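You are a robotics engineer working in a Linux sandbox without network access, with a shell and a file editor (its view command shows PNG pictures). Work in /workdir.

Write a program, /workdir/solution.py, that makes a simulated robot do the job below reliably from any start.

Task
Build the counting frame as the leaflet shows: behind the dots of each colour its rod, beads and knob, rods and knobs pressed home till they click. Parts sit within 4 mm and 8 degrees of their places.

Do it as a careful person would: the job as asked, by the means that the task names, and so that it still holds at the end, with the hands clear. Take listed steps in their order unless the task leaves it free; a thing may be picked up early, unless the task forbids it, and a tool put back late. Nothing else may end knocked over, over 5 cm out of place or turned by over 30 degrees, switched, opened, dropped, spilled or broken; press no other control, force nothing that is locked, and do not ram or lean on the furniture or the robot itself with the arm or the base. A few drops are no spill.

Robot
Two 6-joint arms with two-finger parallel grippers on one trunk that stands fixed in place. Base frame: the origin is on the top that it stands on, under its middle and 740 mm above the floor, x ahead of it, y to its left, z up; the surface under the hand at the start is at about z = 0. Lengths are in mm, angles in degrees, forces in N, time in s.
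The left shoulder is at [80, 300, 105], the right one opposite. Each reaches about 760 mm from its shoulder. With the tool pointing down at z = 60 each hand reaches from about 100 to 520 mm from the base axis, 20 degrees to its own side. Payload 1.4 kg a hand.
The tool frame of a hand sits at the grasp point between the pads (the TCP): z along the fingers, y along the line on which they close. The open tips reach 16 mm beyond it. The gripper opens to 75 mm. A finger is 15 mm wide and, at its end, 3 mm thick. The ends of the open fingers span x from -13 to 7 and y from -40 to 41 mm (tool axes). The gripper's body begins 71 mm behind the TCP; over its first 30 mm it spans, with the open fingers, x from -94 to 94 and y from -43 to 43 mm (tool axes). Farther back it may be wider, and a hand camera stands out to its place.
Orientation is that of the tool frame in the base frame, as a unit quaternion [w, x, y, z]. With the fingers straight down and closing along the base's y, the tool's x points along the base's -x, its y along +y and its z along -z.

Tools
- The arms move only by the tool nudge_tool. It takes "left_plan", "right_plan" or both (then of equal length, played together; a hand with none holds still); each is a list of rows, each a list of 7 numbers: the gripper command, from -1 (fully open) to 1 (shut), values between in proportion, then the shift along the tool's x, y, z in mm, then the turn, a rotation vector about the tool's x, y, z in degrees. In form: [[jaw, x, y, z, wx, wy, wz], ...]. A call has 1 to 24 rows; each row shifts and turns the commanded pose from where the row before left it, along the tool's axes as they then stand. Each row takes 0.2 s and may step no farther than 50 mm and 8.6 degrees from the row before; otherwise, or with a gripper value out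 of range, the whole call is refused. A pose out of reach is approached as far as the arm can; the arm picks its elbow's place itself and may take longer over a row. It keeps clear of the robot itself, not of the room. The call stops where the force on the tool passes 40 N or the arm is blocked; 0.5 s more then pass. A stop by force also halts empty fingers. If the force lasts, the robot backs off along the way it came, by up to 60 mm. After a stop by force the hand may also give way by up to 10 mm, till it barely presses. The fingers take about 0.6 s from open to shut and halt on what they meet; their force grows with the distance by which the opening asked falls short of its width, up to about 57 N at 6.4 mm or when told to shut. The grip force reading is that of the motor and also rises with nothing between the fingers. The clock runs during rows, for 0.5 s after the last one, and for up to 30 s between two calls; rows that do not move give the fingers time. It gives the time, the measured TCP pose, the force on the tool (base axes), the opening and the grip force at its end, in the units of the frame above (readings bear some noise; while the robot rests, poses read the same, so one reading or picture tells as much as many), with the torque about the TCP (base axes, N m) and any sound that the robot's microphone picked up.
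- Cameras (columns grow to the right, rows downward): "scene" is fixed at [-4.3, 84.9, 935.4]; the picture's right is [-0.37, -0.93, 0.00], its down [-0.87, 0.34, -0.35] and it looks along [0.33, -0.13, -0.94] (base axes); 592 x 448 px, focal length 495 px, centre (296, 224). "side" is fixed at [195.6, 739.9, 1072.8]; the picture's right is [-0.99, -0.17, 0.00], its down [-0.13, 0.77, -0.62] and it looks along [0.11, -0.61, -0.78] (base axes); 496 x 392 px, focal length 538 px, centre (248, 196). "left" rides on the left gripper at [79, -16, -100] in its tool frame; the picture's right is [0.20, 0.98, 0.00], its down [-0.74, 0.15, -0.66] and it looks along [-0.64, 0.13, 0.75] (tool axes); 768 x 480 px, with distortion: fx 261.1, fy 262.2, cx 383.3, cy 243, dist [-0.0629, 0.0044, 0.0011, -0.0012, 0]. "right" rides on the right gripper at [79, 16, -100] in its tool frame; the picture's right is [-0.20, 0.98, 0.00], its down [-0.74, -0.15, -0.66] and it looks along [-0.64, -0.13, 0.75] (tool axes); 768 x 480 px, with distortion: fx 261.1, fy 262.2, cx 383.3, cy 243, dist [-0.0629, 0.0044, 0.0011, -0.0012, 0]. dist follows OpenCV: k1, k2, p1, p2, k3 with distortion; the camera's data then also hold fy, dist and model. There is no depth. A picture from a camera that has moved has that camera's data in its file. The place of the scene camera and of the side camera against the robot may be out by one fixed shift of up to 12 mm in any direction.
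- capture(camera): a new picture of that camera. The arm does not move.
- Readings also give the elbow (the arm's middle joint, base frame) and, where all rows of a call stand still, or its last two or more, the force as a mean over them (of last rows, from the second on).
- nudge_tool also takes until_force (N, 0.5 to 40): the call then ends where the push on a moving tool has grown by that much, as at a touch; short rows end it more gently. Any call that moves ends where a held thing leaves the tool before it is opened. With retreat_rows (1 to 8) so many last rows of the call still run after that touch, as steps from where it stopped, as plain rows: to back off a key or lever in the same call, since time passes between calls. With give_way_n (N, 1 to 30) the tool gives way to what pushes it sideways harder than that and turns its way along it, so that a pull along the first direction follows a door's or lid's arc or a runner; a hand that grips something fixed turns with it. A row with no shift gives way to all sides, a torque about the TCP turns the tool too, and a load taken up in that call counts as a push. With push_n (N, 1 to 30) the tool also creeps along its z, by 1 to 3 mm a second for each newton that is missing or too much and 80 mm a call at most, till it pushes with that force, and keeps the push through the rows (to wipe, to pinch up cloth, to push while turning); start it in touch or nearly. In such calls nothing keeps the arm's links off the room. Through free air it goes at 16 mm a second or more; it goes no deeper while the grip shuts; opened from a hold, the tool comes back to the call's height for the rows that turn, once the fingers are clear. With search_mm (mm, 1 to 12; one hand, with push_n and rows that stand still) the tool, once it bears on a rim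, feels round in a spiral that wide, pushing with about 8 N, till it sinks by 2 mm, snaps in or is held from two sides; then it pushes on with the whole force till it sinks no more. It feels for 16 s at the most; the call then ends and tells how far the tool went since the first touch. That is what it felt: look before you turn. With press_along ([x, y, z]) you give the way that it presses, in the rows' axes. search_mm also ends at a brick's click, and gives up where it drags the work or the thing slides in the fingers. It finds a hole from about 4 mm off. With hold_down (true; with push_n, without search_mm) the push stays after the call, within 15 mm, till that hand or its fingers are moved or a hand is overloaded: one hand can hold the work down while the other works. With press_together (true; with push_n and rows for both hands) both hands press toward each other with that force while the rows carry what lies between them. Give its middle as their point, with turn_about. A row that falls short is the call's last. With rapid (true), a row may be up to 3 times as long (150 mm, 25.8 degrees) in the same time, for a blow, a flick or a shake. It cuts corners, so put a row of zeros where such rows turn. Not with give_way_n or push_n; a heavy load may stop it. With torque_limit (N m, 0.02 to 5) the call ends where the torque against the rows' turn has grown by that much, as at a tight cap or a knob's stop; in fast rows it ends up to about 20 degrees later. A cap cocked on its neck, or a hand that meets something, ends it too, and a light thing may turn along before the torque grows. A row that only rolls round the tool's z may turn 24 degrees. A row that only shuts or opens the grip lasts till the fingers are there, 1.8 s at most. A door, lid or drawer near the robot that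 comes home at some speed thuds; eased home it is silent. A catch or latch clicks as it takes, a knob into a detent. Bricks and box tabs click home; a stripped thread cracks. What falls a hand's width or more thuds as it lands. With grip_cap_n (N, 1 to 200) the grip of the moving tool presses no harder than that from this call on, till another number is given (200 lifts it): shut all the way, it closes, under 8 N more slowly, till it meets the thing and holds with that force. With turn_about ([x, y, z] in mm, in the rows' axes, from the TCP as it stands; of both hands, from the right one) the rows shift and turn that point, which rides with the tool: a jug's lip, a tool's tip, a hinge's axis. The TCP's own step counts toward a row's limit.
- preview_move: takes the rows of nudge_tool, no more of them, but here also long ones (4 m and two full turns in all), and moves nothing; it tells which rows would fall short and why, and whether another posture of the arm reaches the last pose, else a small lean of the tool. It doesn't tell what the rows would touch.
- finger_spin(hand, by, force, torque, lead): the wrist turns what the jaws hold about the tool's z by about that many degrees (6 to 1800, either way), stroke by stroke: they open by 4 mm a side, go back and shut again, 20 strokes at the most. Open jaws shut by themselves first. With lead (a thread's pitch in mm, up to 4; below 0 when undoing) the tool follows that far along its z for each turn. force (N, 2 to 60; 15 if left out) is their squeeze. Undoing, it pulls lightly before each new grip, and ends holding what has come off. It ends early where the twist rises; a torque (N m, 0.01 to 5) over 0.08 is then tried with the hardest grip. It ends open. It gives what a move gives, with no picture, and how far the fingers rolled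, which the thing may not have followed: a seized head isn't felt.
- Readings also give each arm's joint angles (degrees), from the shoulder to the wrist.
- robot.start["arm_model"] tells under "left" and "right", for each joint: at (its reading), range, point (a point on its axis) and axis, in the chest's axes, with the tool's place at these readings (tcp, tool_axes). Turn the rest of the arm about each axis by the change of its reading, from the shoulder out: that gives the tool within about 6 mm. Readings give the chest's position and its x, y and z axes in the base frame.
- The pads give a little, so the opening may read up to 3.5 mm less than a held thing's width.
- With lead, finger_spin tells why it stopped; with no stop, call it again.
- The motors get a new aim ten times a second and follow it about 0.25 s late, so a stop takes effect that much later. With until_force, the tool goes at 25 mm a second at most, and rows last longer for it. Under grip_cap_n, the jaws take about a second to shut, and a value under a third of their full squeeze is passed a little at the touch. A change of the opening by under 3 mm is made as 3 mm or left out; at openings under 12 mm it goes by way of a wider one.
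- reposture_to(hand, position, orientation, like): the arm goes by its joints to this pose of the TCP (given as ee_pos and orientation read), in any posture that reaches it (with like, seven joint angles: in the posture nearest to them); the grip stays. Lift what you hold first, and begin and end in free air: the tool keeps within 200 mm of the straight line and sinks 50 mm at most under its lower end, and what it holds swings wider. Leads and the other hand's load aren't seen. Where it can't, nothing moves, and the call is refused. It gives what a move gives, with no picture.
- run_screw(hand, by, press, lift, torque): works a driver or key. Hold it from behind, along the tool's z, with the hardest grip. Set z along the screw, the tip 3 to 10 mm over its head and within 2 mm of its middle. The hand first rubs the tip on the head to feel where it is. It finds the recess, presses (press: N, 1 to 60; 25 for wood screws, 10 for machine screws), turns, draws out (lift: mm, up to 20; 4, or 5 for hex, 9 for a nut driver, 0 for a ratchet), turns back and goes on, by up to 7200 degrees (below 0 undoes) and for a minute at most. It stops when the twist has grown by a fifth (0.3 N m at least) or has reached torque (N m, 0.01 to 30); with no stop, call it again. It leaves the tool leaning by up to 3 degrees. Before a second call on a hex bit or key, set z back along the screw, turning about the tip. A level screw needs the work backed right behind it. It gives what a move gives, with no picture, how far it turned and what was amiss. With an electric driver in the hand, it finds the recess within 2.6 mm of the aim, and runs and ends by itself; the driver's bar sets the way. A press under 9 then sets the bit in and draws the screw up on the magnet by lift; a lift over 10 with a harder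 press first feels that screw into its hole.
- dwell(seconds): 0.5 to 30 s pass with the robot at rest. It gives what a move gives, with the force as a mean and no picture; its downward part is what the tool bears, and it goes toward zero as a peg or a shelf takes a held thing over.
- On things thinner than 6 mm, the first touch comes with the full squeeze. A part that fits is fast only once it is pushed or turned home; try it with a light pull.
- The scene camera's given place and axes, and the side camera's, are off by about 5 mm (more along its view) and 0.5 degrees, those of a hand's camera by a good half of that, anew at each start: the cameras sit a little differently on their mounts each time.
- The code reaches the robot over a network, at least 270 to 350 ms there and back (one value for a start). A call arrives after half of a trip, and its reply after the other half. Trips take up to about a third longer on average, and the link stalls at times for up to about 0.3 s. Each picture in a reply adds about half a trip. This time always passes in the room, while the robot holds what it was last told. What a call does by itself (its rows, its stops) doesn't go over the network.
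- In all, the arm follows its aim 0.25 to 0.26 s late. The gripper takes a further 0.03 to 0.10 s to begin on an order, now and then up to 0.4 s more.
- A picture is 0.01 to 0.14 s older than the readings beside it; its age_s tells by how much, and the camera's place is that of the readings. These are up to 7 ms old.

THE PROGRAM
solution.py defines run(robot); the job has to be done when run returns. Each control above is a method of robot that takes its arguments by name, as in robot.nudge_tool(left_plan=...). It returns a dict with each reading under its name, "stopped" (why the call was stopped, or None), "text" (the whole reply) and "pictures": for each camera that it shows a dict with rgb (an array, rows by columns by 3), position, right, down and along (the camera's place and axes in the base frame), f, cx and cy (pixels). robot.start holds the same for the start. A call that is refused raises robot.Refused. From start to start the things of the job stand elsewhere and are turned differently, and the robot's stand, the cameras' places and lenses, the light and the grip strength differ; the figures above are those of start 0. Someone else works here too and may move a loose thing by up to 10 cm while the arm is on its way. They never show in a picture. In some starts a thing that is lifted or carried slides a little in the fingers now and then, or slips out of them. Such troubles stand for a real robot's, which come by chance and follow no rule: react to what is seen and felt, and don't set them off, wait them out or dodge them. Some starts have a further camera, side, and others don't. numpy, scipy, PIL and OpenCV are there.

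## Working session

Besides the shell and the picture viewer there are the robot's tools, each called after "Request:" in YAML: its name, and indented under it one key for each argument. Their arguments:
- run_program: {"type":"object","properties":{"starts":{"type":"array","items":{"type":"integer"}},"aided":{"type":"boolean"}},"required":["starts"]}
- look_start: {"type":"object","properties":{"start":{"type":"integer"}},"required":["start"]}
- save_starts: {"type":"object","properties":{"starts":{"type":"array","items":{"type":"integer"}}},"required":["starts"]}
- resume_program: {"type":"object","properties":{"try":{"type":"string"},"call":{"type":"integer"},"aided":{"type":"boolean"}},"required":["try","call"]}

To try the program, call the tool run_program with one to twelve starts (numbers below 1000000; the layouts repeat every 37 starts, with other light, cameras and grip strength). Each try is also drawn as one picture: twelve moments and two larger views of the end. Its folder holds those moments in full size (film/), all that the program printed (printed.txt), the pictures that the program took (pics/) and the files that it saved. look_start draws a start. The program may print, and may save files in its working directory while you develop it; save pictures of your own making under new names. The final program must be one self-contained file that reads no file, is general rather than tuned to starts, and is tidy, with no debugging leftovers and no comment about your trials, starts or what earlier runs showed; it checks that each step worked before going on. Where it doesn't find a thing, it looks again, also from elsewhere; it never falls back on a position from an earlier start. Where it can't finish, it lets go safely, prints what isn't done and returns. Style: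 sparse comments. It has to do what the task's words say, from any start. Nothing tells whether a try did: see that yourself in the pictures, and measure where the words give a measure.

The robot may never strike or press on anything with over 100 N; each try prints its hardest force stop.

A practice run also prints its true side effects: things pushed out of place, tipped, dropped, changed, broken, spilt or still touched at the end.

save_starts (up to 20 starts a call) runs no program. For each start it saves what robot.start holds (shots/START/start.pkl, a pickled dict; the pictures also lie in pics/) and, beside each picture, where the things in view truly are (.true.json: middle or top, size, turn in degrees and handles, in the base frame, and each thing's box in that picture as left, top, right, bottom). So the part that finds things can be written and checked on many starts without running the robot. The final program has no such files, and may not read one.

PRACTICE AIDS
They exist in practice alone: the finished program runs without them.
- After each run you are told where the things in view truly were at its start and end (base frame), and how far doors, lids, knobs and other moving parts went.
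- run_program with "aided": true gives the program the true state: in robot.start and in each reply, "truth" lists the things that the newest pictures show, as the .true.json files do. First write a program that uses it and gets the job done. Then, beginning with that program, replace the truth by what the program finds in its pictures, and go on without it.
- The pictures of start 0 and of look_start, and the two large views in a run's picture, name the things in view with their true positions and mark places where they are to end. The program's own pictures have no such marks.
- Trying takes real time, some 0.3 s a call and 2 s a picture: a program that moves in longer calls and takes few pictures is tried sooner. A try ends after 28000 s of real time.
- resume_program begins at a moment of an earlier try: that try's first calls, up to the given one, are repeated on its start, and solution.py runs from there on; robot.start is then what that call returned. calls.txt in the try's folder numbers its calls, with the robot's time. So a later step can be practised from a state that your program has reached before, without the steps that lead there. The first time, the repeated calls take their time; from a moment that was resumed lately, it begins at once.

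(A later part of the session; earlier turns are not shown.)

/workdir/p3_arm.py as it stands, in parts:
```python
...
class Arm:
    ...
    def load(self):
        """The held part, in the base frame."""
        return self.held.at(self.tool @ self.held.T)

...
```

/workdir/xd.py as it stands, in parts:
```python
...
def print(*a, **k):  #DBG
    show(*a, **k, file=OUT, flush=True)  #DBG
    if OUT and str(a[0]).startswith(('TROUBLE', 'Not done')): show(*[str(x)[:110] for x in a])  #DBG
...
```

Request:
run_program:
  starts: [9,14,19,21,16,20,22,24]
  aided: true

```text
start 9: the program ran to its end; ended at 1983 s after 770 calls; force stops 0; side effects: count bead red1 broken; count bead blue2 broken; picture: runs/032_start9/film.png
truly, at the start (base frame, mm): counting frame base middle [287.0, -241.0, 18.0], turned -32.0 degrees; red dough bead middle [360.0, 65.0, 22.0], turned 78.0 degrees; yellow dough bead middle [168.0, -457.0, 22.0], turned 130.0 degrees; yellow dough bead middle [216.0, 93.0, 22.0], turned -94.0 degrees; green dough bead middle [288.0, 76.0, 22.0], turned 172.0 degrees; green dough bead middle [433.0, 47.0, 22.0], turned -47.0 degrees; green dough bead middle [162.0, -536.0, 22.0], turned 99.0 degrees; blue dough bead middle [195.0, 13.0, 22.0], turned -141.0 degrees; blue dough bead middle [271.0, -6.0, 22.0], turned 0.0 degrees; blue dough bead middle [413.0, -32.0, 22.0], turned 141.0 degrees; blue dough bead middle [341.0, -16.0, 22.0], turned -78.0 degrees; red rod middle [371.0, -547.0, 43.0], turned -97.0 degrees; red knob middle [233.0, -546.0, 20.0], turned -97.0 degrees; yellow rod middle [383.0, -452.0, 60.0], turned -97.0 degrees; yellow knob middle [310.0, -475.0, 20.0], turned -97.0 degrees; green rod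 middle [365.0, -594.0, 77.0], turned -97.0 degrees
truly, at the end (base frame, mm): counting frame base middle [287.0, -241.0, 18.0], turned -32.0 degrees; red dough bead middle [203.0, -179.0, 53.0], turned 24.0 degrees; yellow dough bead middle [262.0, -217.0, 53.0], turned -46.0 degrees; yellow dough bead middle [262.0, -217.0, 87.0], turned -103.0 degrees; green dough bead middle [321.0, -254.0, 53.0], turned 92.0 degrees; green dough bead middle [321.0, -254.0, 121.0], turned -96.0 degrees; green dough bead middle [321.0, -253.0, 87.0], turned -162.0 degrees; blue dough bead middle [379.0, -291.0, 155.0], turned -133.0 degrees; blue dough bead middle [379.0, -291.0, 121.0], turned -84.0 degrees; blue dough bead middle [379.0, -292.0, 87.0], turned 128.0 degrees; blue dough bead middle [381.0, -291.0, 53.0], turned -114.0 degrees; red rod middle [202.0, -179.0, 52.0], turned 13.0 degrees; red knob middle [202.0, -179.0, 89.0], turned -26.0 degrees; yellow rod middle [261.0, -216.0, 69.0], turned -17.0 degrees; yellow knob middle [261.0, -216.0, 123.0], turned -47.0 degrees; green rod middle [320.0, -254.0, 86.0], turned 2.0 degrees
TROUBLE the yellow bead is not where it was 708.5 56
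TROUBLE the fingers missed the blue bead 1224.6 134
TROUBLE the fingers missed the blue bead 1424.0 163

start 14: the program ran to its end; ended at 2085 s after 795 calls; force stops 0; side effects: count bead green1 broken; count bead green3 broken; picture: runs/032_start14/film.png
truly, at the start (base frame, mm): counting frame base middle [273.0, -15.0, 18.0], turned -169.0 degrees; red dough bead middle [387.0, 297.0, 22.0], turned 90.0 degrees; yellow dough bead middle [212.0, -287.0, 22.0], turned 137.0 degrees; yellow dough bead middle [241.0, 295.0, 22.0], turned -82.0 degrees; green dough bead middle [315.0, 293.0, 22.0], turned -176.0 degrees; green dough bead middle [462.0, 294.0, 22.0], turned -35.0 degrees; green dough bead middle [216.0, -366.0, 22.0], turned 106.0 degrees; blue dough bead middle [237.0, 213.0, 22.0], turned -129.0 degrees; blue dough bead middle [315.0, 210.0, 22.0], turned 12.0 degrees; blue dough bead middle [459.0, 213.0, 22.0], turned 153.0 degrees; blue dough bead middle [385.0, 214.0, 22.0], turned -66.0 degrees; red rod middle [425.0, -353.0, 43.0], turned -90.0 degrees; red knob middle [288.0, -368.0, 20.0], turned -90.0 degrees; yellow rod middle [425.0, -257.0, 60.0], turned -90.0 degrees; yellow knob middle [355.0, -288.0, 20.0], turned -90.0 degrees; green rod middle [425.0, -399.0, 77.0], turned -90.0 degrees
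truly, at the end (base frame, mm): counting frame base middle [273.0, -15.0, 18.0], turned -169.0 degrees; red dough bead middle [376.0, 0.0, 53.0], turned 55.0 degrees; yellow dough bead middle [308.0, -15.0, 53.0], turned -156.0 degrees; yellow dough bead middle [309.0, -15.0, 87.0], turned -133.0 degrees; green dough bead middle [240.0, -29.0, 87.0], turned 134.0 degrees; green dough bead middle [240.0, -28.0, 53.0], turned -116.0 degrees; green dough bead middle [239.0, -29.0, 121.0], turned -163.0 degrees; blue dough bead middle [171.0, -43.0, 155.0], turned 157.0 degrees; blue dough bead middle [172.0, -43.0, 53.0], turned -38.0 degrees; blue dough bead middle [171.0, -41.0, 87.0], turned 85.0 degrees; blue dough bead middle [171.0, -42.0, 121.0], turned -136.0 degrees; red rod middle [377.0, -1.0, 52.0], turned -40.0 degrees; red knob middle [377.0, -1.0, 89.0], turned -51.0 degrees; yellow rod middle [308.0, -15.0, 69.0], turned -56.0 degrees; yellow knob middle [308.0, -15.0, 123.0], turned -40.0 degrees; green rod middle [240.0, -29.0, 86.0], turned 69.0 degrees
TROUBLE the fingers missed the green bead 950.9 88
TROUBLE the fingers missed the green bead 1166.0 114
TROUBLE the left arm was stopped: stopped in row 5 (left hand): the held thing left the tool; the commanded pose is no 1479.8 160

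start 19: the program ran to its end; ended at 2473 s after 948 calls; force stops 0; side effects: count bead yellow2 broken; count bead green2 broken; picture: runs/032_start19/film.png
truly, at the start (base frame, mm): counting frame base middle [365.0, -32.0, 18.0], turned -102.0 degrees; red dough bead middle [415.0, 289.0, 22.0], turned 90.0 degrees; yellow dough bead middle [253.0, -277.0, 22.0], turned 137.0 degrees; yellow dough bead middle [268.0, 287.0, 22.0], turned -82.0 degrees; green dough bead middle [342.0, 285.0, 22.0], turned -176.0 degrees; green dough bead middle [490.0, 286.0, 22.0], turned -35.0 degrees; green dough bead middle [257.0, -356.0, 22.0], turned 106.0 degrees; blue dough bead middle [264.0, 204.0, 22.0], turned -129.0 degrees; blue dough bead middle [343.0, 202.0, 22.0], turned 12.0 degrees; blue dough bead middle [487.0, 205.0, 22.0], turned 153.0 degrees; blue dough bead middle [413.0, 206.0, 22.0], turned -66.0 degrees; red rod middle [465.0, -342.0, 43.0], turned -90.0 degrees; red knob middle [328.0, -357.0, 20.0], turned -90.0 degrees; yellow rod middle [466.0, -246.0, 60.0], turned -90.0 degrees; yellow knob middle [396.0, -278.0, 20.0], turned -90.0 degrees; green knob middle [331.0, -280.0, 20.0], turned -90.0 degrees
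truly, at the end (base frame, mm): 
TROUBLE the red bead is not where it was 660.4 48
TROUBLE the fingers missed the yellow bead 927.4 84
TROUBLE the yellow bead has left the hand 1060.5 100
TROUBLE the right arm cannot reach there 2036.9 232

start 21: the program ran to its end; ended at 1961 s after 834 calls; force stops 0; side effects: none; picture: runs/032_start21/film.png
truly, at the start (base frame, mm): counting frame base middle [252.0, -271.0, 18.0], turned -91.0 degrees; red dough bead middle [307.0, 44.0, 22.0], turned 90.0 degrees; yellow dough bead middle [152.0, -522.0, 22.0], turned 133.0 degrees; yellow dough bead middle [160.0, 43.0, 22.0], turned -82.0 degrees; green dough bead middle [234.0, 41.0, 22.0], turned -176.0 degrees; green dough bead middle [382.0, 41.0, 22.0], turned -35.0 degrees; green dough bead middle [151.0, -601.0, 22.0], turned 102.0 degrees; blue dough bead middle [156.0, -39.0, 22.0], turned -129.0 degrees; blue dough bead middle [234.0, -42.0, 22.0], turned 12.0 degrees; blue dough bead middle [378.0, -40.0, 22.0], turned 153.0 degrees; blue dough bead middle [305.0, -39.0, 22.0], turned -66.0 degrees; red rod middle [360.0, -601.0, 43.0], turned -94.0 degrees; red knob middle [222.0, -607.0, 20.0], turned -94.0 degrees; yellow rod middle [367.0, -505.0, 60.0], turned -94.0 degrees; yellow knob middle [295.0, -532.0, 20.0], turned -94.0 degrees; green rod middle [357.0, -649.0, 77.0], turned -94.0 degrees
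truly, at the end (base frame, mm): counting frame base middle [180.0, -269.0, 18.0], turned -91.0 degrees; red dough bead middle [188.0, -164.0, 53.0], turned 80.0 degrees; yellow dough bead middle [188.0, -234.0, 53.0], turned 174.0 degrees; yellow dough bead middle [188.0, -234.0, 87.0], turned -102.0 degrees; green dough bead middle [188.0, -304.0, 53.0], turned 95.0 degrees; green dough bead middle [187.0, -303.0, 121.0], turned -131.0 degrees; green dough bead middle [188.0, -304.0, 87.0], turned 143.0 degrees; blue dough bead middle [186.0, -375.0, 155.0], turned 91.0 degrees; blue dough bead middle [186.0, -373.0, 87.0], turned -83.0 degrees; blue dough bead middle [187.0, -374.0, 121.0], turned -137.0 degrees; red knob middle [188.0, -164.0, 89.0], turned -15.0 degrees; yellow knob middle [188.0, -234.0, 123.0], turned -45.0 degrees; green knob middle [187.0, -304.0, 157.0], turned -64.0 degrees; blue rod middle [186.0, -374.0, 103.0], turned -93.0 degrees; blue knob middle [406.0, -31.0, 20.0], turned 17.0 degrees; blue dropper stem middle [364.0, 287.0, 56.0], turned -90.0 degrees
TROUBLE the board is not where it was 364.6 14
TROUBLE the blue knob does not find its way in 1800.6 245
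TROUBLE the board is not to be seen 1850.2 251
TROUBLE the board is not to be seen 1882.7 257
TROUBLE the board is not to be seen 1915.4 263
TROUBLE the board is not to be seen 1948.5 269
Not done: blue knob

start 16: the program ran to its end; ended at 1545 s after 525 calls; force stops 0; side effects: count bead red1 broken; count bead yellow2 broken; picture: runs/032_start16/film.png
truly, at the start (base frame, mm): counting frame base middle [226.0, -38.0, 18.0], turned -22.0 degrees; red dough bead middle [359.0, 271.0, 22.0], turned 80.0 degrees; yellow dough bead middle [182.0, -288.0, 22.0], turned 139.0 degrees; yellow dough bead middle [214.0, 294.0, 22.0], turned -92.0 degrees; green dough bead middle [286.0, 279.0, 22.0], turned 174.0 degrees; green dough bead middle [432.0, 255.0, 22.0], turned -45.0 degrees; green dough bead middle [189.0, -367.0, 22.0], turned 108.0 degrees; blue dough bead middle [196.0, 214.0, 22.0], turned -139.0 degrees; blue dough bead middle [272.0, 197.0, 22.0], turned 2.0 degrees; blue dough bead middle [415.0, 176.0, 22.0], turned 143.0 degrees; blue dough bead middle [343.0, 189.0, 22.0], turned -76.0 degrees; red rod middle [397.0, -344.0, 43.0], turned -88.0 degrees; red knob middle [261.0, -365.0, 20.0], turned -88.0 degrees; yellow rod middle [394.0, -248.0, 60.0], turned -88.0 degrees; yellow knob middle [325.0, -283.0, 20.0], turned -88.0 degrees; green rod middle [399.0, -392.0, 77.0], turned -88.0 degrees
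truly, at the end (base frame, mm): counting frame base middle [226.0, -38.0, 18.0], turned -22.0 degrees; red dough bead middle [132.0, 7.0, 53.0], turned -122.0 degrees; yellow dough bead middle [182.0, -288.0, 22.0], turned 139.0 degrees; yellow dough bead middle [391.0, 265.0, 24.0], turned -171.0 degrees; green dough bead middle [273.0, 268.0, 22.0], turned 154.0 degrees; green dough bead middle [435.0, 255.0, 22.0], turned -43.0 degrees; green dough bead middle [189.0, -366.0, 22.0], turned 108.0 degrees; blue dough bead middle [196.0, 214.0, 22.0], turned -139.0 degrees; blue dough bead middle [272.0, 197.0, 22.0], turned 2.0 degrees; blue dough bead middle [415.0, 176.0, 22.0], turned 143.0 degrees; blue dough bead middle [343.0, 189.0, 22.0], turned -76.0 degrees; red rod middle [131.0, 8.0, 52.0], turned 2.0 degrees; red knob middle [261.0, -365.0, 20.0], turned -88.0 degrees; yellow rod middle [196.0, -18.0, 69.0], turned 10.0 degrees; yellow knob middle [343.0, -307.0, 20.0], turned -88.0 degrees; green rod middle [261.0, -44.0, 86.0], turned 21.0 degrees
TROUBLE the left arm was stopped: stopped in row 1 (left hand): the held thing left the tool; the commanded pose is no 808.0 61
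TROUBLE no yellow bead is within reach 1040.3 90
TROUBLE the left arm fell short 1247.0 112
TROUBLE the yellow bead has left the hand 1400.0 128
TROUBLE the fingers missed the yellow bead 1531.0 144
Not done: yellow bead, yellow bead, green bead, green bead, green bead, blue bead, blue bead, blue bead, blue

start 20: the program ran to its end; ended at 1744 s after 633 calls; force stops 1, the hardest at 40 N; side effects: count bead yellow1 broken; count bead green2 broken; picture: runs/032_start20/film.png
truly, at the start (base frame, mm): counting frame base middle [345.0, -37.0, 18.0], turned 132.0 degrees; red dough bead middle [397.0, 280.0, 22.0], turned 93.0 degrees; yellow dough bead middle [267.0, -272.0, 22.0], turned 134.0 degrees; yellow dough bead middle [251.0, 271.0, 22.0], turned -79.0 degrees; green dough bead middle [325.0, 273.0, 22.0], turned -173.0 degrees; green dough bead middle [472.0, 282.0, 22.0], turned -32.0 degrees; green dough bead middle [266.0, -351.0, 22.0], turned 103.0 degrees; blue dough bead middle [251.0, 189.0, 22.0], turned -126.0 degrees; blue dough bead middle [329.0, 190.0, 22.0], turned 15.0 degrees; blue dough bead middle [473.0, 200.0, 22.0], turned 156.0 degrees; blue dough bead middle [400.0, 197.0, 22.0], turned -63.0 degrees; red rod middle [476.0, -348.0, 43.0], turned -93.0 degrees; red knob middle [338.0, -356.0, 20.0], turned -93.0 degrees; yellow rod middle [481.0, -252.0, 60.0], turned -93.0 degrees; yellow knob middle [409.0, -280.0, 20.0], turned -93.0 degrees; green knob middle [344.0, -280.0, 20.0], turned -93.0 degrees
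truly, at the end (base frame, mm): counting frame base middle [345.0, -37.0, 18.0], turned 132.0 degrees; red dough bead middle [408.0, -120.0, 53.0], turned 48.0 degrees; yellow dough bead middle [363.0, -68.0, 53.0], turned 151.0 degrees; yellow dough bead middle [363.0, -68.0, 87.0], turned -131.0 degrees; green dough bead middle [317.0, -16.0, 53.0], turned 164.0 degrees; green dough bead middle [656.0, 216.0, 20.0], turned 13.0 degrees; green dough bead middle [317.0, -16.0, 87.0], turned -175.0 degrees; blue dough bead middle [251.0, 189.0, 22.0], turned -126.0 degrees; blue dough bead middle [329.0, 190.0, 22.0], turned 15.0 degrees; blue dough bead middle [473.0, 200.0, 22.0], turned 156.0 degrees; blue dough bead middle [400.0, 198.0, 22.0], turned -63.0 degrees; red rod middle [409.0, -120.0, 52.0], turned -51.0 degrees; red knob middle [338.0, -356.0, 20.0], turned -93.0 degrees; yellow rod middle [363.0, -68.0, 69.0], turned -92.0 degrees; yellow knob middle [409.0, -279.0, 20.0], turned -93.0 degrees; green rod middle [316.0, -16.0, 86.0], turned 17.0 degrees
TROUBLE the right arm was stopped: stopped in row 1 (right hand): the held thing left the tool; the commanded pose is  758.9 64
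TROUBLE the fingers missed the green bead 1079.8 112
TROUBLE the green bead has left the hand 1306.0 142
TROUBLE the left arm was stopped: stopped in row 10 (left hand): the force on the tool passed its limit at 40 N (the r 1426.3 156
TROUBLE the green bead is not where it was 1536.7 170
TROUBLE the left arm cannot reach there 1733.3 194
TROUBLE a move was refused: row 1 steps farther than a row can; nothing moved 1735.3 194
Not done: green bead, blue bead, blue bead, blue bead, blue bead, red knob, yellow knob, green knob, blue knob

start 22: the program ran to its end; ended at 1298 s after 461 calls; force stops 0; side effects: count bead red1 broken; picture: runs/032_start22/film.png
truly, at the start (base frame, mm): counting frame base middle [322.0, -189.0, 18.0], turned 45.0 degrees; red dough bead middle [338.0, 137.0, 22.0], turned 86.0 degrees; yellow dough bead middle [174.0, -423.0, 22.0], turned 136.0 degrees; yellow dough bead middle [191.0, 146.0, 22.0], turned -86.0 degrees; green dough bead middle [265.0, 138.0, 22.0], turned 180.0 degrees; green dough bead middle [412.0, 129.0, 22.0], turned -39.0 degrees; green dough bead middle [177.0, -502.0, 22.0], turned 105.0 degrees; blue dough bead middle [181.0, 64.0, 22.0], turned -133.0 degrees; blue dough bead middle [259.0, 56.0, 22.0], turned 8.0 degrees; blue dough bead middle [403.0, 48.0, 22.0], turned 149.0 degrees; blue dough bead middle [330.0, 55.0, 22.0], turned -70.0 degrees; red rod middle [386.0, -490.0, 43.0], turned -91.0 degrees; red knob middle [249.0, -504.0, 20.0], turned -91.0 degrees; yellow rod middle [387.0, -394.0, 60.0], turned -91.0 degrees; yellow knob middle [317.0, -425.0, 20.0], turned -91.0 degrees; green rod middle [386.0, -538.0, 77.0], turned -91.0 degrees
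truly, at the end (base frame, mm): counting frame base middle [322.0, -189.0, 18.0], turned 45.0 degrees; red dough bead middle [120.0, -344.0, 20.0], turned -160.0 degrees; yellow dough bead middle [174.0, -423.0, 22.0], turned 136.0 degrees; yellow dough bead middle [191.0, 146.0, 22.0], turned -86.0 degrees; green dough bead middle [265.0, 139.0, 22.0], turned 180.0 degrees; green dough bead middle [412.0, 129.0, 22.0], turned -39.0 degrees; green dough bead middle [177.0, -502.0, 22.0], turned 105.0 degrees; blue dough bead middle [181.0, 64.0, 22.0], turned -133.0 degrees; blue dough bead middle [259.0, 56.0, 22.0], turned 8.0 degrees; blue dough bead middle [403.0, 48.0, 22.0], turned 149.0 degrees; blue dough bead middle [330.0, 55.0, 22.0], turned -70.0 degrees; red rod middle [243.0, -259.0, 52.0], turned -80.0 degrees; red knob middle [249.0, -504.0, 20.0], turned -91.0 degrees; yellow rod middle [293.0, -209.0, 69.0], turned -151.0 degrees; yellow knob middle [317.0, -425.0, 20.0], turned -91.0 degrees; green rod middle [342.0, -159.0, 86.0], turned 25.0 degrees
TROUBLE the fingers missed the red bead 743.8 61
TROUBLE the red bead has left the hand 922.3 82
TROUBLE no red bead is within reach 1032.3 99
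TROUBLE no red bead is within reach 1152.5 116
TROUBLE no red bead is within reach 1283.3 133
Not done: red bead, yellow bead, yellow bead, green bead, green bead, green bead, blue bead, blue bead, blue b

start 24: the program ran to its end; ended at 2139 s after 851 calls; force stops 0; side effects: count bead green1 broken; picture: runs/032_start24/film.png
truly, at the start (base frame, mm): counting frame base middle [276.0, -22.0, 18.0], turned -56.0 degrees; red dough bead middle [415.0, 289.0, 22.0], turned 90.0 degrees; yellow dough bead middle [210.0, -267.0, 22.0], turned 135.0 degrees; yellow dough bead middle [268.0, 287.0, 22.0], turned -82.0 degrees; green dough bead middle [342.0, 285.0, 22.0], turned -176.0 degrees; green dough bead middle [490.0, 286.0, 22.0], turned -35.0 degrees; green dough bead middle [212.0, -345.0, 22.0], turned 104.0 degrees; blue dough bead middle [264.0, 204.0, 22.0], turned -129.0 degrees; blue dough bead middle [343.0, 202.0, 22.0], turned 12.0 degrees; blue dough bead middle [487.0, 205.0, 22.0], turned 153.0 degrees; blue dough bead middle [413.0, 206.0, 22.0], turned -66.0 degrees; red rod middle [421.0, -338.0, 43.0], turned -92.0 degrees; red knob middle [283.0, -349.0, 20.0], turned -92.0 degrees; yellow rod middle [424.0, -242.0, 60.0], turned -92.0 degrees; yellow knob middle [353.0, -272.0, 20.0], turned -92.0 degrees; green rod middle [419.0, -386.0, 77.0], turned -92.0 degrees
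truly, at the end (base frame, mm): counting frame base middle [276.0, -22.0, 18.0], turned -56.0 degrees; red dough bead middle [223.0, 69.0, 53.0], turned -50.0 degrees; yellow dough bead middle [263.0, 11.0, 53.0], turned -103.0 degrees; yellow dough bead middle [262.0, 11.0, 87.0], turned -131.0 degrees; green dough bead middle [302.0, -47.0, 53.0], turned 128.0 degrees; green dough bead middle [301.0, -47.0, 121.0], turned -88.0 degrees; green dough bead middle [301.0, -47.0, 87.0], turned 115.0 degrees; blue dough bead middle [341.0, -104.0, 155.0], turned 178.0 degrees; blue dough bead middle [341.0, -104.0, 53.0], turned -21.0 degrees; blue dough bead middle [341.0, -104.0, 87.0], turned 113.0 degrees; blue dough bead middle [341.0, -104.0, 121.0], turned -96.0 degrees; red knob middle [222.0, 69.0, 89.0], turned -11.0 degrees; yellow knob middle [262.0, 11.0, 123.0], turned -43.0 degrees; green knob middle [302.0, -47.0, 157.0], turned -53.0 degrees; blue knob middle [341.0, -105.0, 191.0], turned -49.0 degrees; red dropper stem middle [464.0, 413.0, 56.0], turned -90.0 degrees
TROUBLE the left arm was stopped: stopped in row 16 (left hand): the held thing left the tool; the commanded pose is n 1201.1 120
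TROUBLE the blue knob does not find its way in 1941.5 240
```

```bash
cd /workdir && cat > t29.py <<'EOF'
import pickle,sys,glob,numpy as np
for run in map(int,sys.argv[1:]):
  for d in sorted(glob.glob(f'runs/{run:03d}_start*/calls.pkl')):
    C=pickle.load(open(d,'rb'));cur=[];print(d[5:16])
    for c in C:
        if c[2] in (45,39.5): cur.append(c)
        elif cur:
            s=[];last=None
            for x in cur:
                k=(x[2],x[3])
                if k!=last or x[7]: s.append('%s%.1f/%.1f%s'%('' if last and last[0]==x[2] else '(%g)'%x[2],x[3],x[4],'*' if any('left the' in t for t in x[7]) else ''))
                last=k
            print('  ',cur[0][0],cur[0][1][0],*s,'end %.1f'%cur[-1][4],len(cur));cur=[]
EOF
python3 t29.py 32
```

```text
032_start14
   679.3 l (45)44.9/0.1 (39.5)38.2/2.8* end 3.3 11
   744.6 r (45)44.9/0.0 (39.5)39.0/2.9* 38.6/2.1 end 1.6 11
   817.5 l (45)45.2/0.1 (39.5)37.8/2.9* end 2.4 12
   883.0 l (45)44.9/0.2 (39.5)38.2/4.3* 37.8/3.1 end 3.1 11
   946.2 l (45)45.2/0.0 (39.5)39.8/0.0 end 0.0 2
   1084.7 l (45)44.9/0.1 (39.5)37.8/1.3 39.4/8.9 37.1/38.2 end 38.2 11
   1160.8 r (45)44.5/0.2 (39.5)37.1/3.4* 39.8/0.0 end 0.0 3
   1272.9 r (45)44.9/0.2 (39.5)37.8/1.3 38.2/1.1 end 1.4 11
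   1342.5 l (45)44.9/0.3 (39.5)37.4/3.7* 38.2/3.1 end 3.3 12
   1412.3 l (45)45.2/0.1 (39.5)37.8/2.2* end 2.2 11
   1475.9 l (45)44.9/0.9 (39.5)39.8/2.0 39.8/1.2* end 1.8 8
   1627.7 l (45)44.9/0.3 (39.5)38.2/2.7 end 3.1 11
   1693.3 l (45)45.2/0.5 (39.5)38.6/3.8* 39.4/0.9 end 1.0 11
032_start16
   732.0 l (45)44.9/0.1 (39.5)39.0/0.0* 39.4/1.0 end 0.7 12
   805.7 l (45)45.2/0.0 (39.5)40.2/0.9* 39.4/3.8* end 2.9 5
   858.8 l (39.5)39.4/2.8 end 3.2 7
   929.5 l (39.5)39.4/2.9 end 3.0 6
   993.0 l (39.5)39.4/2.8 end 2.9 7
   1095.9 l (39.5)39.4/3.3 end 3.0 7
   1166.2 l (39.5)39.4/3.6 end 2.8 7
   1393.9 l (45)45.2/0.6 (39.5)39.4/0.6* 39.8/1.4 39.4/0.0 end 0.1 5
   1526.1 l (45)45.2/0.0 (39.5)37.4/4.3* 39.8/0.0 end 0.0 3
032_start19
   779.9 l (45)45.1/0.0 (39.5)38.4/1.9* end 2.4 12
   846.8 r (45)44.9/0.1 (39.5)38.6/3.1* end 2.4 13
   922.8 l (45)45.4/0.5 (39.5)40.8/0.2 end 0.2 2
   1053.9 l (45)45.1/0.4 (39.5)37.2/4.5* 35.8/6.9 40.1/0.5 end 0.4 8
   1195.6 l (45)45.1/0.1 (39.5)38.2/1.6* end 1.1 12
   1263.9 r (45)44.6/0.1 (39.5)37.9/2.8* end 2.1 14
   1347.6 l (45)45.1/0.1 (39.5)39.6/2.1* end 1.7 12
   1418.4 l (45)44.6/0.3 (39.5)32.4/12.0* 39.4/1.3 39.1/0.5 end 0.6 12
   1489.3 r (45)44.9/0.0 (39.5)38.4/2.5* 38.2/2.0 end 2.4 11
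   1553.7 r (45)45.1/0.4 (39.5)37.2/4.4* 38.9/2.9 end 2.3 12
   1634.2 l (45)45.1/0.1 (39.5)39.6/1.9* end 1.9 7
   1685.6 r (45)45.1/0.0 (39.5)38.4/2.4* end 2.9 11
   1765.7 l (45)45.6/0.0 (39.5)38.6/4.0* 38.4/2.8 end 2.4 8
   1815.8 r (45)45.4/0.0 (39.5)39.6/2.1 end 2.0 10
032_start20
   687.4 l (45)45.0/0.0 (39.5)37.5/2.6* 36.8/4.1 39.5/1.5 end 2.4 12
   756.6 r (45)44.5/0.1 (39.5)40.5/1.0* 37.2/3.1* 39.2/0.2 end 0.1 10
   834.1 r (39.5)39.2/0.1 end 0.0 5
   874.5 r (45)45.2/0.1 (39.5)39.5/1.0* end 0.9 11
   940.9 l (45)44.5/0.1 (39.5)38.2/3.0* end 2.9 12
   1006.6 l (45)45.2/0.0 (39.5)39.5/1.9* 39.8/1.9 39.5/1.8 end 1.8 12
   1075.2 l (45)44.5/0.8 (39.5)39.8/0.1 end 0.1 2
   1204.5 r (45)44.5/0.0 (39.5)37.8/2.3* 39.0/3.2 38.8/1.5 39.0/4.1 end 4.1 12
   1283.6 l (45)44.8/0.0 (39.5)40.0/0.7 39.8/0.0 end 0.1 7
032_start21
   697.9 r (45)44.8/0.6 (39.5)39.2/3.1* end 2.7 10
   762.5 r (45)45.1/0.1 (39.5)39.5/2.5* end 2.5 12
   829.0 r (45)44.5/0.0 (39.5)39.8/2.2 end 2.0 9
   886.1 r (45)44.8/0.0 (39.5)37.8/4.1 40.6/0.1 end 0.1 10
   945.3 r (45)44.8/0.1 (39.5)37.8/2.9* end 3.1 10
   1005.6 r (45)44.8/0.0 (39.5)38.1/3.6* end 3.4 11
   1069.5 r (45)45.1/0.0 (39.5)39.5/1.8* end 2.3 13
   1146.6 r (45)44.8/0.9 (39.5)38.4/3.0* end 3.2 12
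   1213.8 r (45)45.4/0.1 (39.5)39.8/2.6* end 3.0 11
   1283.2 r (45)44.8/0.6 (39.5)38.4/3.4* end 3.1 13
032_start22
   738.8 r (45)44.7/0.5 (39.5)40.0/0.0* 39.4/0.4 end 0.4 3
   895.6 r (45)45.3/0.0 (39.5)39.4/1.4* 39.6/1.3 39.4/1.5 end 0.5 10
032_start24
   711.1 l (45)45.1/0.2 (39.5)38.2/3.7 end 3.9 10
   773.6 r (45)44.8/0.1 (39.5)38.8/3.3 end 3.4 12
   851.3 l (45)45.2/0.2 (39.5)39.6/2.4* end 2.5 11
   912.1 l (45)44.8/1.2 (39.5)40.0/0.7* 39.2/0.8 39.4/1.0 39.2/0.9 39.4/1.2 39.2/0.6 end 0.2 9
   968.9 r (45)44.8/0.0 (39.5)38.0/3.6* 37.9/3.8 end 3.8 11
   1036.5 l (45)45.2/0.1 (39.5)38.2/3.1* 38.3/4.0 38.2/3.6 end 4.1 12
   1098.6 l (45)45.4/0.1 (39.5)38.2/4.1* end 4.3 12
   1185.9 l (45)45.2/0.1 (39.5)40.0/4.4 39.8/3.8 39.5/2.5* 39.6/2.5 end 2.5 8
   1337.7 l (45)44.6/0.2 (39.5)38.2/4.0* 37.9/3.2 38.0/3.4 37.9/4.0 37.8/2.9 37.9/3.4 end 3.0 15
   1417.4 l (45)44.9/0.1 (39.5)37.4/4.0* 39.1/1.8 39.2/2.3 39.1/1.8 end 3.0 12
   1486.9 l (45)45.1/0.3 (39.5)37.6/4.3* 38.4/3.2 end 3.3 12
032_start9/
   655.9 r (45)44.7/0.2 (39.5)39.5/0.0* 39.8/2.1 end 2.6 10
   818.8 r (45)44.7/0.1 (39.5)38.2/3.0* end 2.7 13
   893.0 r (45)45.0/0.0 (39.5)39.5/2.1* end 2.0 10
   955.1 r (45)45.5/0.1 (39.5)39.8/2.1 end 1.6 11
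   1017.4 r (45)45.0/0.7 (39.5)38.5/3.2* end 2.7 11
   1084.6 r (45)44.5/0.1 (39.5)39.8/1.1 40.3/4.3 39.8/1.9 40.0/2.8 end 2.8 10
   1148.8 r (45)45.2/0.1 (39.5)39.5/2.7* end 2.0 11
   1219.4 r (45)44.7/0.4 (39.5)32.0/12.1* 39.5/0.5 end 0.5 3
   1349.3 r (45)44.7/1.0 (39.5)38.5/3.1* 38.2/3.2 end 2.7 11
   1418.2 r (45)45.2/0.1 (39.5)39.5/0.3* end 0.5 3
   1553.0 r (45)45.5/0.2 (39.5)39.8/1.1 end 0.8 10
   1620.5 r (45)44.7/0.1 (39.5)39.3/2.2* 39.0/2.1 end 1.7 11
```

```bash
cd /workdir; ls; wc -l p*.py; cat mk.sh; cat p3_arm.py
```

```text
ana.py
bak
cal.pkl
cal1.py
cal2.py
dbg.py
e.py
e1.py
e2.py
ed.py
explib.py
fing.py
kin.py
kin0.py
mk.sh
mont.py
o0.txt
o1.txt
p1_geom.py
p2_vision.py
p3_arm.py
p4_room.py
p5_job.py
p6_work.py
pics
rect.py
runs
shots
solution.py
start0
t1.py
t10.py
t11.py
t12.py
t13.py
t14.py
t15.py
t16.py
t17.py
t18.py
t19.py
t2.py
t20.py
t21.py
t22.py
t23.py
t24.py
t25.py
t26.py
t27.py
t28.py
t29.py
t3.py
t30.py
t31.py
t32.py
t33.py
t34.py
t35.py
t36.py
t37.py
t4.py
t5.py
t6.py
t7.py
t8.py
t9.py
tr.py
v
vis0.py
xd.py
xl.py
  165 p1_geom.py
  508 p2_vision.py
  266 p3_arm.py
  143 p4_room.py
  266 p5_job.py
  388 p6_work.py
 1736 total
cd /workdir; cat p1_geom.py xd.py p2_vision.py p3_arm.py p4_room.py p5_job.py p6_work.py "$@" > solution.py; python3 -c "import solution"


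# ---------------------------------------------------------------- the arms

class Trouble(Exception):
    """A step did not work."""


class Arm:
    """One arm. Its methods take true poses and joints; the error model turns them into the motors' own."""
    PARK = np.array([0.0, -28, 74, 60, 0, 0])
    # Degrees by which friction holds each joint back: unloaded, and more for each N m.
    FRICTION = np.array([[0.23, 0.12, 0.1, 0.26, 0.33, 0.4], [0, 0.08, 0.08, 0.27, 1.0, 0]])
    STIFFNESS = np.array([80.0, 80, 80, 10, 10, 10])
    BACKLASH = np.array([0.12, 0, 0, 0, 0, 0])
    # Joint offsets (degrees), sag (degrees per N m), and the camera's turn about and shift against the TCP.
    USUAL = np.r_[np.zeros(6), 0, 0.1, 0.3, 0.4, 0.65, 0, np.zeros(6)]
    DOUBT = np.r_[[3.0] * 6, 1e-3, 0.08, 0.15, 0.3, 0.4, 1e-3, [0.35] * 3, [0.6] * 3]

    def __init__(self, robot, side):
        start = robot.start
        self.robot, self.side = robot, side
        self.kin = Kinematics(start["arm_model"][side], np.array(start["chest position"], float))
        self.errors, self.stickiness = self.USUAL.copy(), np.ones(6)
        self.opening, self.held, self.taken, self.clicked = 75.0, None, None, False
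        self.read, self.play = 0.0, np.zeros(6)
        self.take_readings(start)
        self.aim = self.read.copy()
        self.mount = inv(self.kin.forward(self.read)) @ View(start["pictures"][side]).T

    def take_readings(self, reply):
        quaternion = np.roll(reply[self.side + "_orientation"], -1)
        read = self.kin.inverse(pose(reply[self.side + "_ee_pos"], Rotation.from_quat(quaternion).as_matrix()))
        if np.isnan(read).any():
            read = np.delete(reply[self.side + "_joint angles"], 2) - [0, 0, 0, 0, 90, 0]
        self.read, self.play = read, np.clip(self.play + self.read - read, -self.BACKLASH, self.BACKLASH)
        self.width, self.reply = reply[self.side + "_grip_width"], reply
        self.listen(reply)
        CALLS.append((reply['time_s'], self.side, self.opening, self.width, reply[self.side + '_grasp_force'], reply[self.side + '_force'], reply[self.side + '_ee_pos'], extra(reply), read, reply[self.side + '_moment'], getattr(self, 'sent', None)))  #DBG
        if extra(reply) and 'pictures' in reply and reply is not self.robot.start: print('   !!', reply['time_s'], extra(reply))  #DBG

    def listen(self, reply):
        self.clicked |= any("heard" in line and "snap" in line for line in reply.get("text", "").splitlines())

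    def bend(self, q, errors=None):
        errors = self.errors if errors is None else errors
        return errors[:6] + errors[6:12] * self.kin.loads(q)

    def lens(self, errors=None):
        """The camera in the tool's frame."""
        errors = self.errors if errors is None else errors
        return pose(errors[15:], rotation(errors[12:15])) @ self.mount

    @property
    def joints(self):
        return self.read + self.play + self.bend(self.read)

    @property
    def tool(self):
        return self.kin.forward(self.joints)

    @property
    def load(self):
        """The held part, in the base frame."""
        return self.held.at(self.tool @ self.held.T)

    @property
    def gripping(self):
        """Whether the held part is still between the fingers, which stop short for a soft bead."""
        if self.held.kind == "bead":
            return self.reply[self.side + "_grasp_force"] > 0.5
        return -8 < self.width - 2 * self.held.radius < 3

    def carrying(self, T):
        """The tool pose that puts the held part's lower end at this pose."""
        return T @ pose(self.held.below * UP) @ inv(self.held.T)

    def friction(self, q):
        return self.stickiness * (self.FRICTION[0] + self.FRICTION[1] * abs(self.kin.loads(q)))

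    def as_read(self, q):
        return q - self.bend(q - self.bend(q))

    def room(self, q):
        return self.kin.room(q - self.errors[:6])

    def link_balls(self, q):
        """Middles and radii of the balls that cover the arm above its hand."""
        _, P, wrist = self.kin.chain(q)
        shoulder, elbow, pitch, centre = np.moveaxis(P[..., None, :], -3, 0)
        s = np.linspace(0.1, 1, 7)[:, None]
        middles = [shoulder + s * (elbow - shoulder), elbow + s * (pitch - elbow),
                   centre + np.array([[0], [35], [68]]) * wrist[..., None, :, 0]]
        return np.concatenate(middles, -2), np.array([40.0] * 6 + [55, 58] + [48] * 6 + [40] * 3)

    def balls(self, q):
        hand = np.vstack([string([-45, 0, -80], [-45, 0, -170], 70, 50), [[0, 0, -20, 55], [95, 0, -112, 45]]])
        return np.vstack([np.column_stack(self.link_balls(q)), moved(self.kin.forward(q), hand), self.column()])

    def column(self):
        return string(self.kin.foot, self.kin.foot + 105 * UP, 55, 50)

    def column_gaps(self, read, hand):
        """The robot keeps a hand off its own column by its readings, and with a wide margin."""
        column = inv(self.kin.forward(read)) @ np.c_[self.column()[:, :3], np.ones(len(self.column()))].T
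        gaps = cdist(column[:, :3].transpose(0, 2, 1).reshape(-1, 3), hand[:, :3]).reshape(len(read), -1, len(hand))
        return gaps.min(1) - np.where(hand[:, 0] < 20, 73, 52)

    def hand(self, opening):
        return hand_balls(round(opening), tuple(self.mount[:3, 3]))

    def send(self, aims):
        """Play these joint aims, one a row."""
        if not (self.kin.room(aims) > -9).all():
            raise Trouble("the %s arm cannot reach there" % self.side)
        jaw = float(np.clip(1 - self.opening / 37.5, -1, 1))
        for i in range(0, len(aims), 24):
            T = self.kin.forward(np.vstack([self.aim, aims[i:i + 24]]))
            steps = inv(T[:-1]) @ T[1:]
            rows = np.c_[np.full(len(steps), jaw), steps[:, :3, 3], rotvec(steps[:, :3, :3])]
            self.sent = aims[i:i + 24][-1].copy()  #DBG
            try:
                self.take_readings(self.robot.nudge_tool(**{self.side + "_plan": rows.tolist()}))
            except self.robot.Refused as refusal:
                self.reset_aim()
                raise Trouble("a move was refused: %s" % refusal)
            self.aim = aims[i:i + 24][-1].copy()
            if self.reply["stopped"]:
                self.aim = self.read.copy()
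                raise Trouble("the %s arm was stopped: %s" % (self.side, self.reply["stopped"]))
            if "out of reach" in self.reply["text"]:
                self.reset_aim()
                raise Trouble("the %s arm fell short" % self.side)

    def reset_aim(self):
        self.aim = self.read.copy()
        with contextlib.suppress(self.robot.Refused):
            self.take_readings(self.robot.reposture_to(
                hand=self.side, position=list(self.reply[self.side + "_ee_pos"]),
                orientation=list(self.reply[self.side + "_orientation"]),
                like=list(self.reply[self.side + "_joint angles"])))

    def rows_along(self, path, speed):
        """Joints row by row, eased at both ends."""
        path = np.vstack([self.joints, path])
        if np.isnan(path).any():
            raise Trouble("the %s arm cannot reach there" % self.side)
        T = self.kin.forward(path)
        turned = norm(rotvec(T[:-1, :3, :3].transpose(0, 2, 1) @ T[1:, :3, :3]), axis=1)
        lengths = np.max([norm(np.diff(T[:, :3, 3], axis=0), axis=1), 5.5 * turned,
                          5.5 * abs(np.diff(path, axis=0)).max(1)], 0)
        way = np.r_[0, np.cumsum(lengths + 1e-6)]
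        steps = [min(1.5, speed)]
        while 2 * sum(steps) < way[-1]:
            steps.append(min(steps[-1] * 1.5 + 1, speed))
        marks = np.cumsum(steps + steps[::-1]) * way[-1] / (2 * sum(steps))
        return np.stack([np.interp(marks, way, joint) for joint in path.T], 1)

    def led(self, rows):
        """Aims for these rows, each joint led by as much as friction and backlash hold it back, and its last way."""
        rows, rest, aims = self.as_read(rows), self.read + self.play, []
        lags = self.friction(rows) + self.BACKLASH
        lead, way = np.clip(self.aim - rest, -lags[0], lags[0]), np.zeros(6)
        for q, following, lag in zip(rows, np.vstack([rows[1:], rows[-1]]), lags):
            going = abs(following - rest) > 0.06
            way = np.where(going, np.sign(following - rest), way)
            lead = np.where(going, way * lag, lead)
            rest = np.where(going, q, rest)
            aims.append(rest + lead)
        return np.array(aims), way

    def follow(self, path, speed=30, free=True):
        """Go along a joint path. free: it ends in free air."""
        aims, way = self.led(self.rows_along(path, speed))
        self.send(aims)
        if free:
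            self.reckon(way)

    def reckon(self, way):
        """In free air a joint trails its aim by its friction alone, which corrects the reckoning of both."""
        friction = self.friction(self.read)
        surplus = (self.aim - self.read - way * friction) * abs(way)
        lag = self.aim - self.read - surplus + 0.3 * np.clip(surplus, -1, 1)
        self.aim = self.read + np.clip(lag, -1.3 * friction - 0.05, 1.3 * friction + 0.05)
        self.stickiness = np.clip(self.stickiness + 0.15 * way * np.clip(surplus, -1, 1), 0.65, 1.5)

    def glide(self, goal, speed=6, free=True):
        """Go the straight way to a pose."""
        here = self.tool
        shift, spin = goal[:3, 3] - here[:3, 3], rotvec(goal[:3, :3] @ here[:3, :3].T)
        s = np.linspace(0, 1, 2 + int(max(norm(shift) / 8, norm(spin) / 3)))[1:, None]
        self.follow(self.kin.inverse(pose(here[:3, 3] + s * shift, rotation(s * spin) @ here[:3, :3])), speed, free)

    def inch(self, point, stops, free=False):
        """Take this point of the tool through these places by the three stiff joints alone, which is more exact."""
        q, here, rows = self.joints, apply(self.tool, point), []
        for stop in stops:
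            rows += list(np.linspace(here, stop, 2 + int(norm(stop - here) / 1.5))[1:]) + [stop]
            here = stop
        rows, path = np.array(rows), np.tile(q, (len(rows), 1))
        for _ in range(3):
            path[:, :3] += (rows - (self.kin.forward(path) @ np.r_[point, 1])[:, :3]) @ inv(self.kin.jacobian(q, point)[:3])
        aims, way = self.led(path)
        self.send(np.c_[aims[:, :3], np.tile(self.aim[3:], (len(path), 1))])
        if free:
            self.reckon(way * [1, 1, 1, 0, 0, 0])

    def lead_for(self, q, force, point):
        """Degrees by which the aim must lead each joint for the tool to push with this force at this point."""
        return self.kin.jacobian(q, point) @ force * 0.0573 * (57.3 / self.STIFFNESS + self.errors[6:12])

    def give(self):
        """Millimetres by which the aim must sink for each newton of downward push."""
        return self.lead_for(self.joints, UP, np.zeros(3)) @ self.kin.jacobian(self.joints, np.zeros(3))[:, 2]

    def grip(self, opening):
        self.opening = opening
        with contextlib.suppress(Trouble):
            return self.send(np.tile(self.aim, (5, 1)))
        self.send(np.tile(self.aim, (5, 1)))

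    def look(self):
        reply = self.robot.capture(camera=self.side)
        self.listen(reply)
        if 'heard' in reply.get('text', ''): print('   !! capture', extra(reply))  #DBG
        view = View(reply["pictures"][self.side])
        view.T = self.tool @ self.lens()
        view.note = dict(tool=self.tool, width=self.width, side=self.side, arm=self)  #DBG
        return view.hide([apply(self.tool, P) for P in hand_hulls(self.width)], 3)

    def find_fingers(self, views):
        """Correct the camera's place on the hand by where the open fingers show."""
        view = View(dict(self.robot.start["pictures"][self.side], rgb=np.mean([v.rgb for v in views], 0)))
        view.T = self.mount
        outline = functools.partial(finger_outline, self.width)
        start = view.best_of(outline, pose(lattice((12, 1.2), (12, 1.2), (8, 4))), 3)
        fit = view.fit(outline, np.eye(4), [3, 3, 4, 0.02, 0.02, 0.02], start, (5, 3, 2, 2))
        if fit.share > 0.4:
            self.mount = inv(fit.X)


def fit_errors(arms, groups):
    """Fit the arms' error models to sightings (arm, joints read, fit), grouped by where the board stood."""
    shots = [(k, *shot) for k, group in enumerate(groups) for shot in group]
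    guesses = [on_table(group[0][2].T) for group in groups]
    roots = [np.linalg.cholesky(inv(0.1 * inv(fit.information + 1e-3 * np.eye(6)) + np.diag([0.5] * 3 + [0.015] * 3))).T
             for *_, fit in shots]
    split = 18 * len(arms)

    def unpack(x):
        return ({arm: Arm.USUAL + Arm.DOUBT * e for arm, e in zip(arms, x[:split].reshape(-1, 18))},
                [guess @ flat(*b * [30, 30, 6]) for guess, b in zip(guesses, x[split:].reshape(-1, 3))])

    def misfit(x):
        (errors, boards), out = unpack(x), [x]
        for (k, arm, q, fit), root in zip(shots, roots):
            camera = arm.kin.forward(q + arm.bend(q, errors[arm])) @ arm.lens(errors[arm])
            out.append(root @ twist(inv(camera @ fit.X) @ boards[k]))
        return np.concatenate(out)

    x = least_squares(misfit, np.zeros(split + 3 * len(groups)), max_nfev=4).x
    x = least_squares(misfit, x, loss="cauchy", f_scale=2.5, max_nfev=6).x
    errors, boards = unpack(x)
    for arm in arms:
        arm.errors = errors[arm]
    return boards[-1]
```

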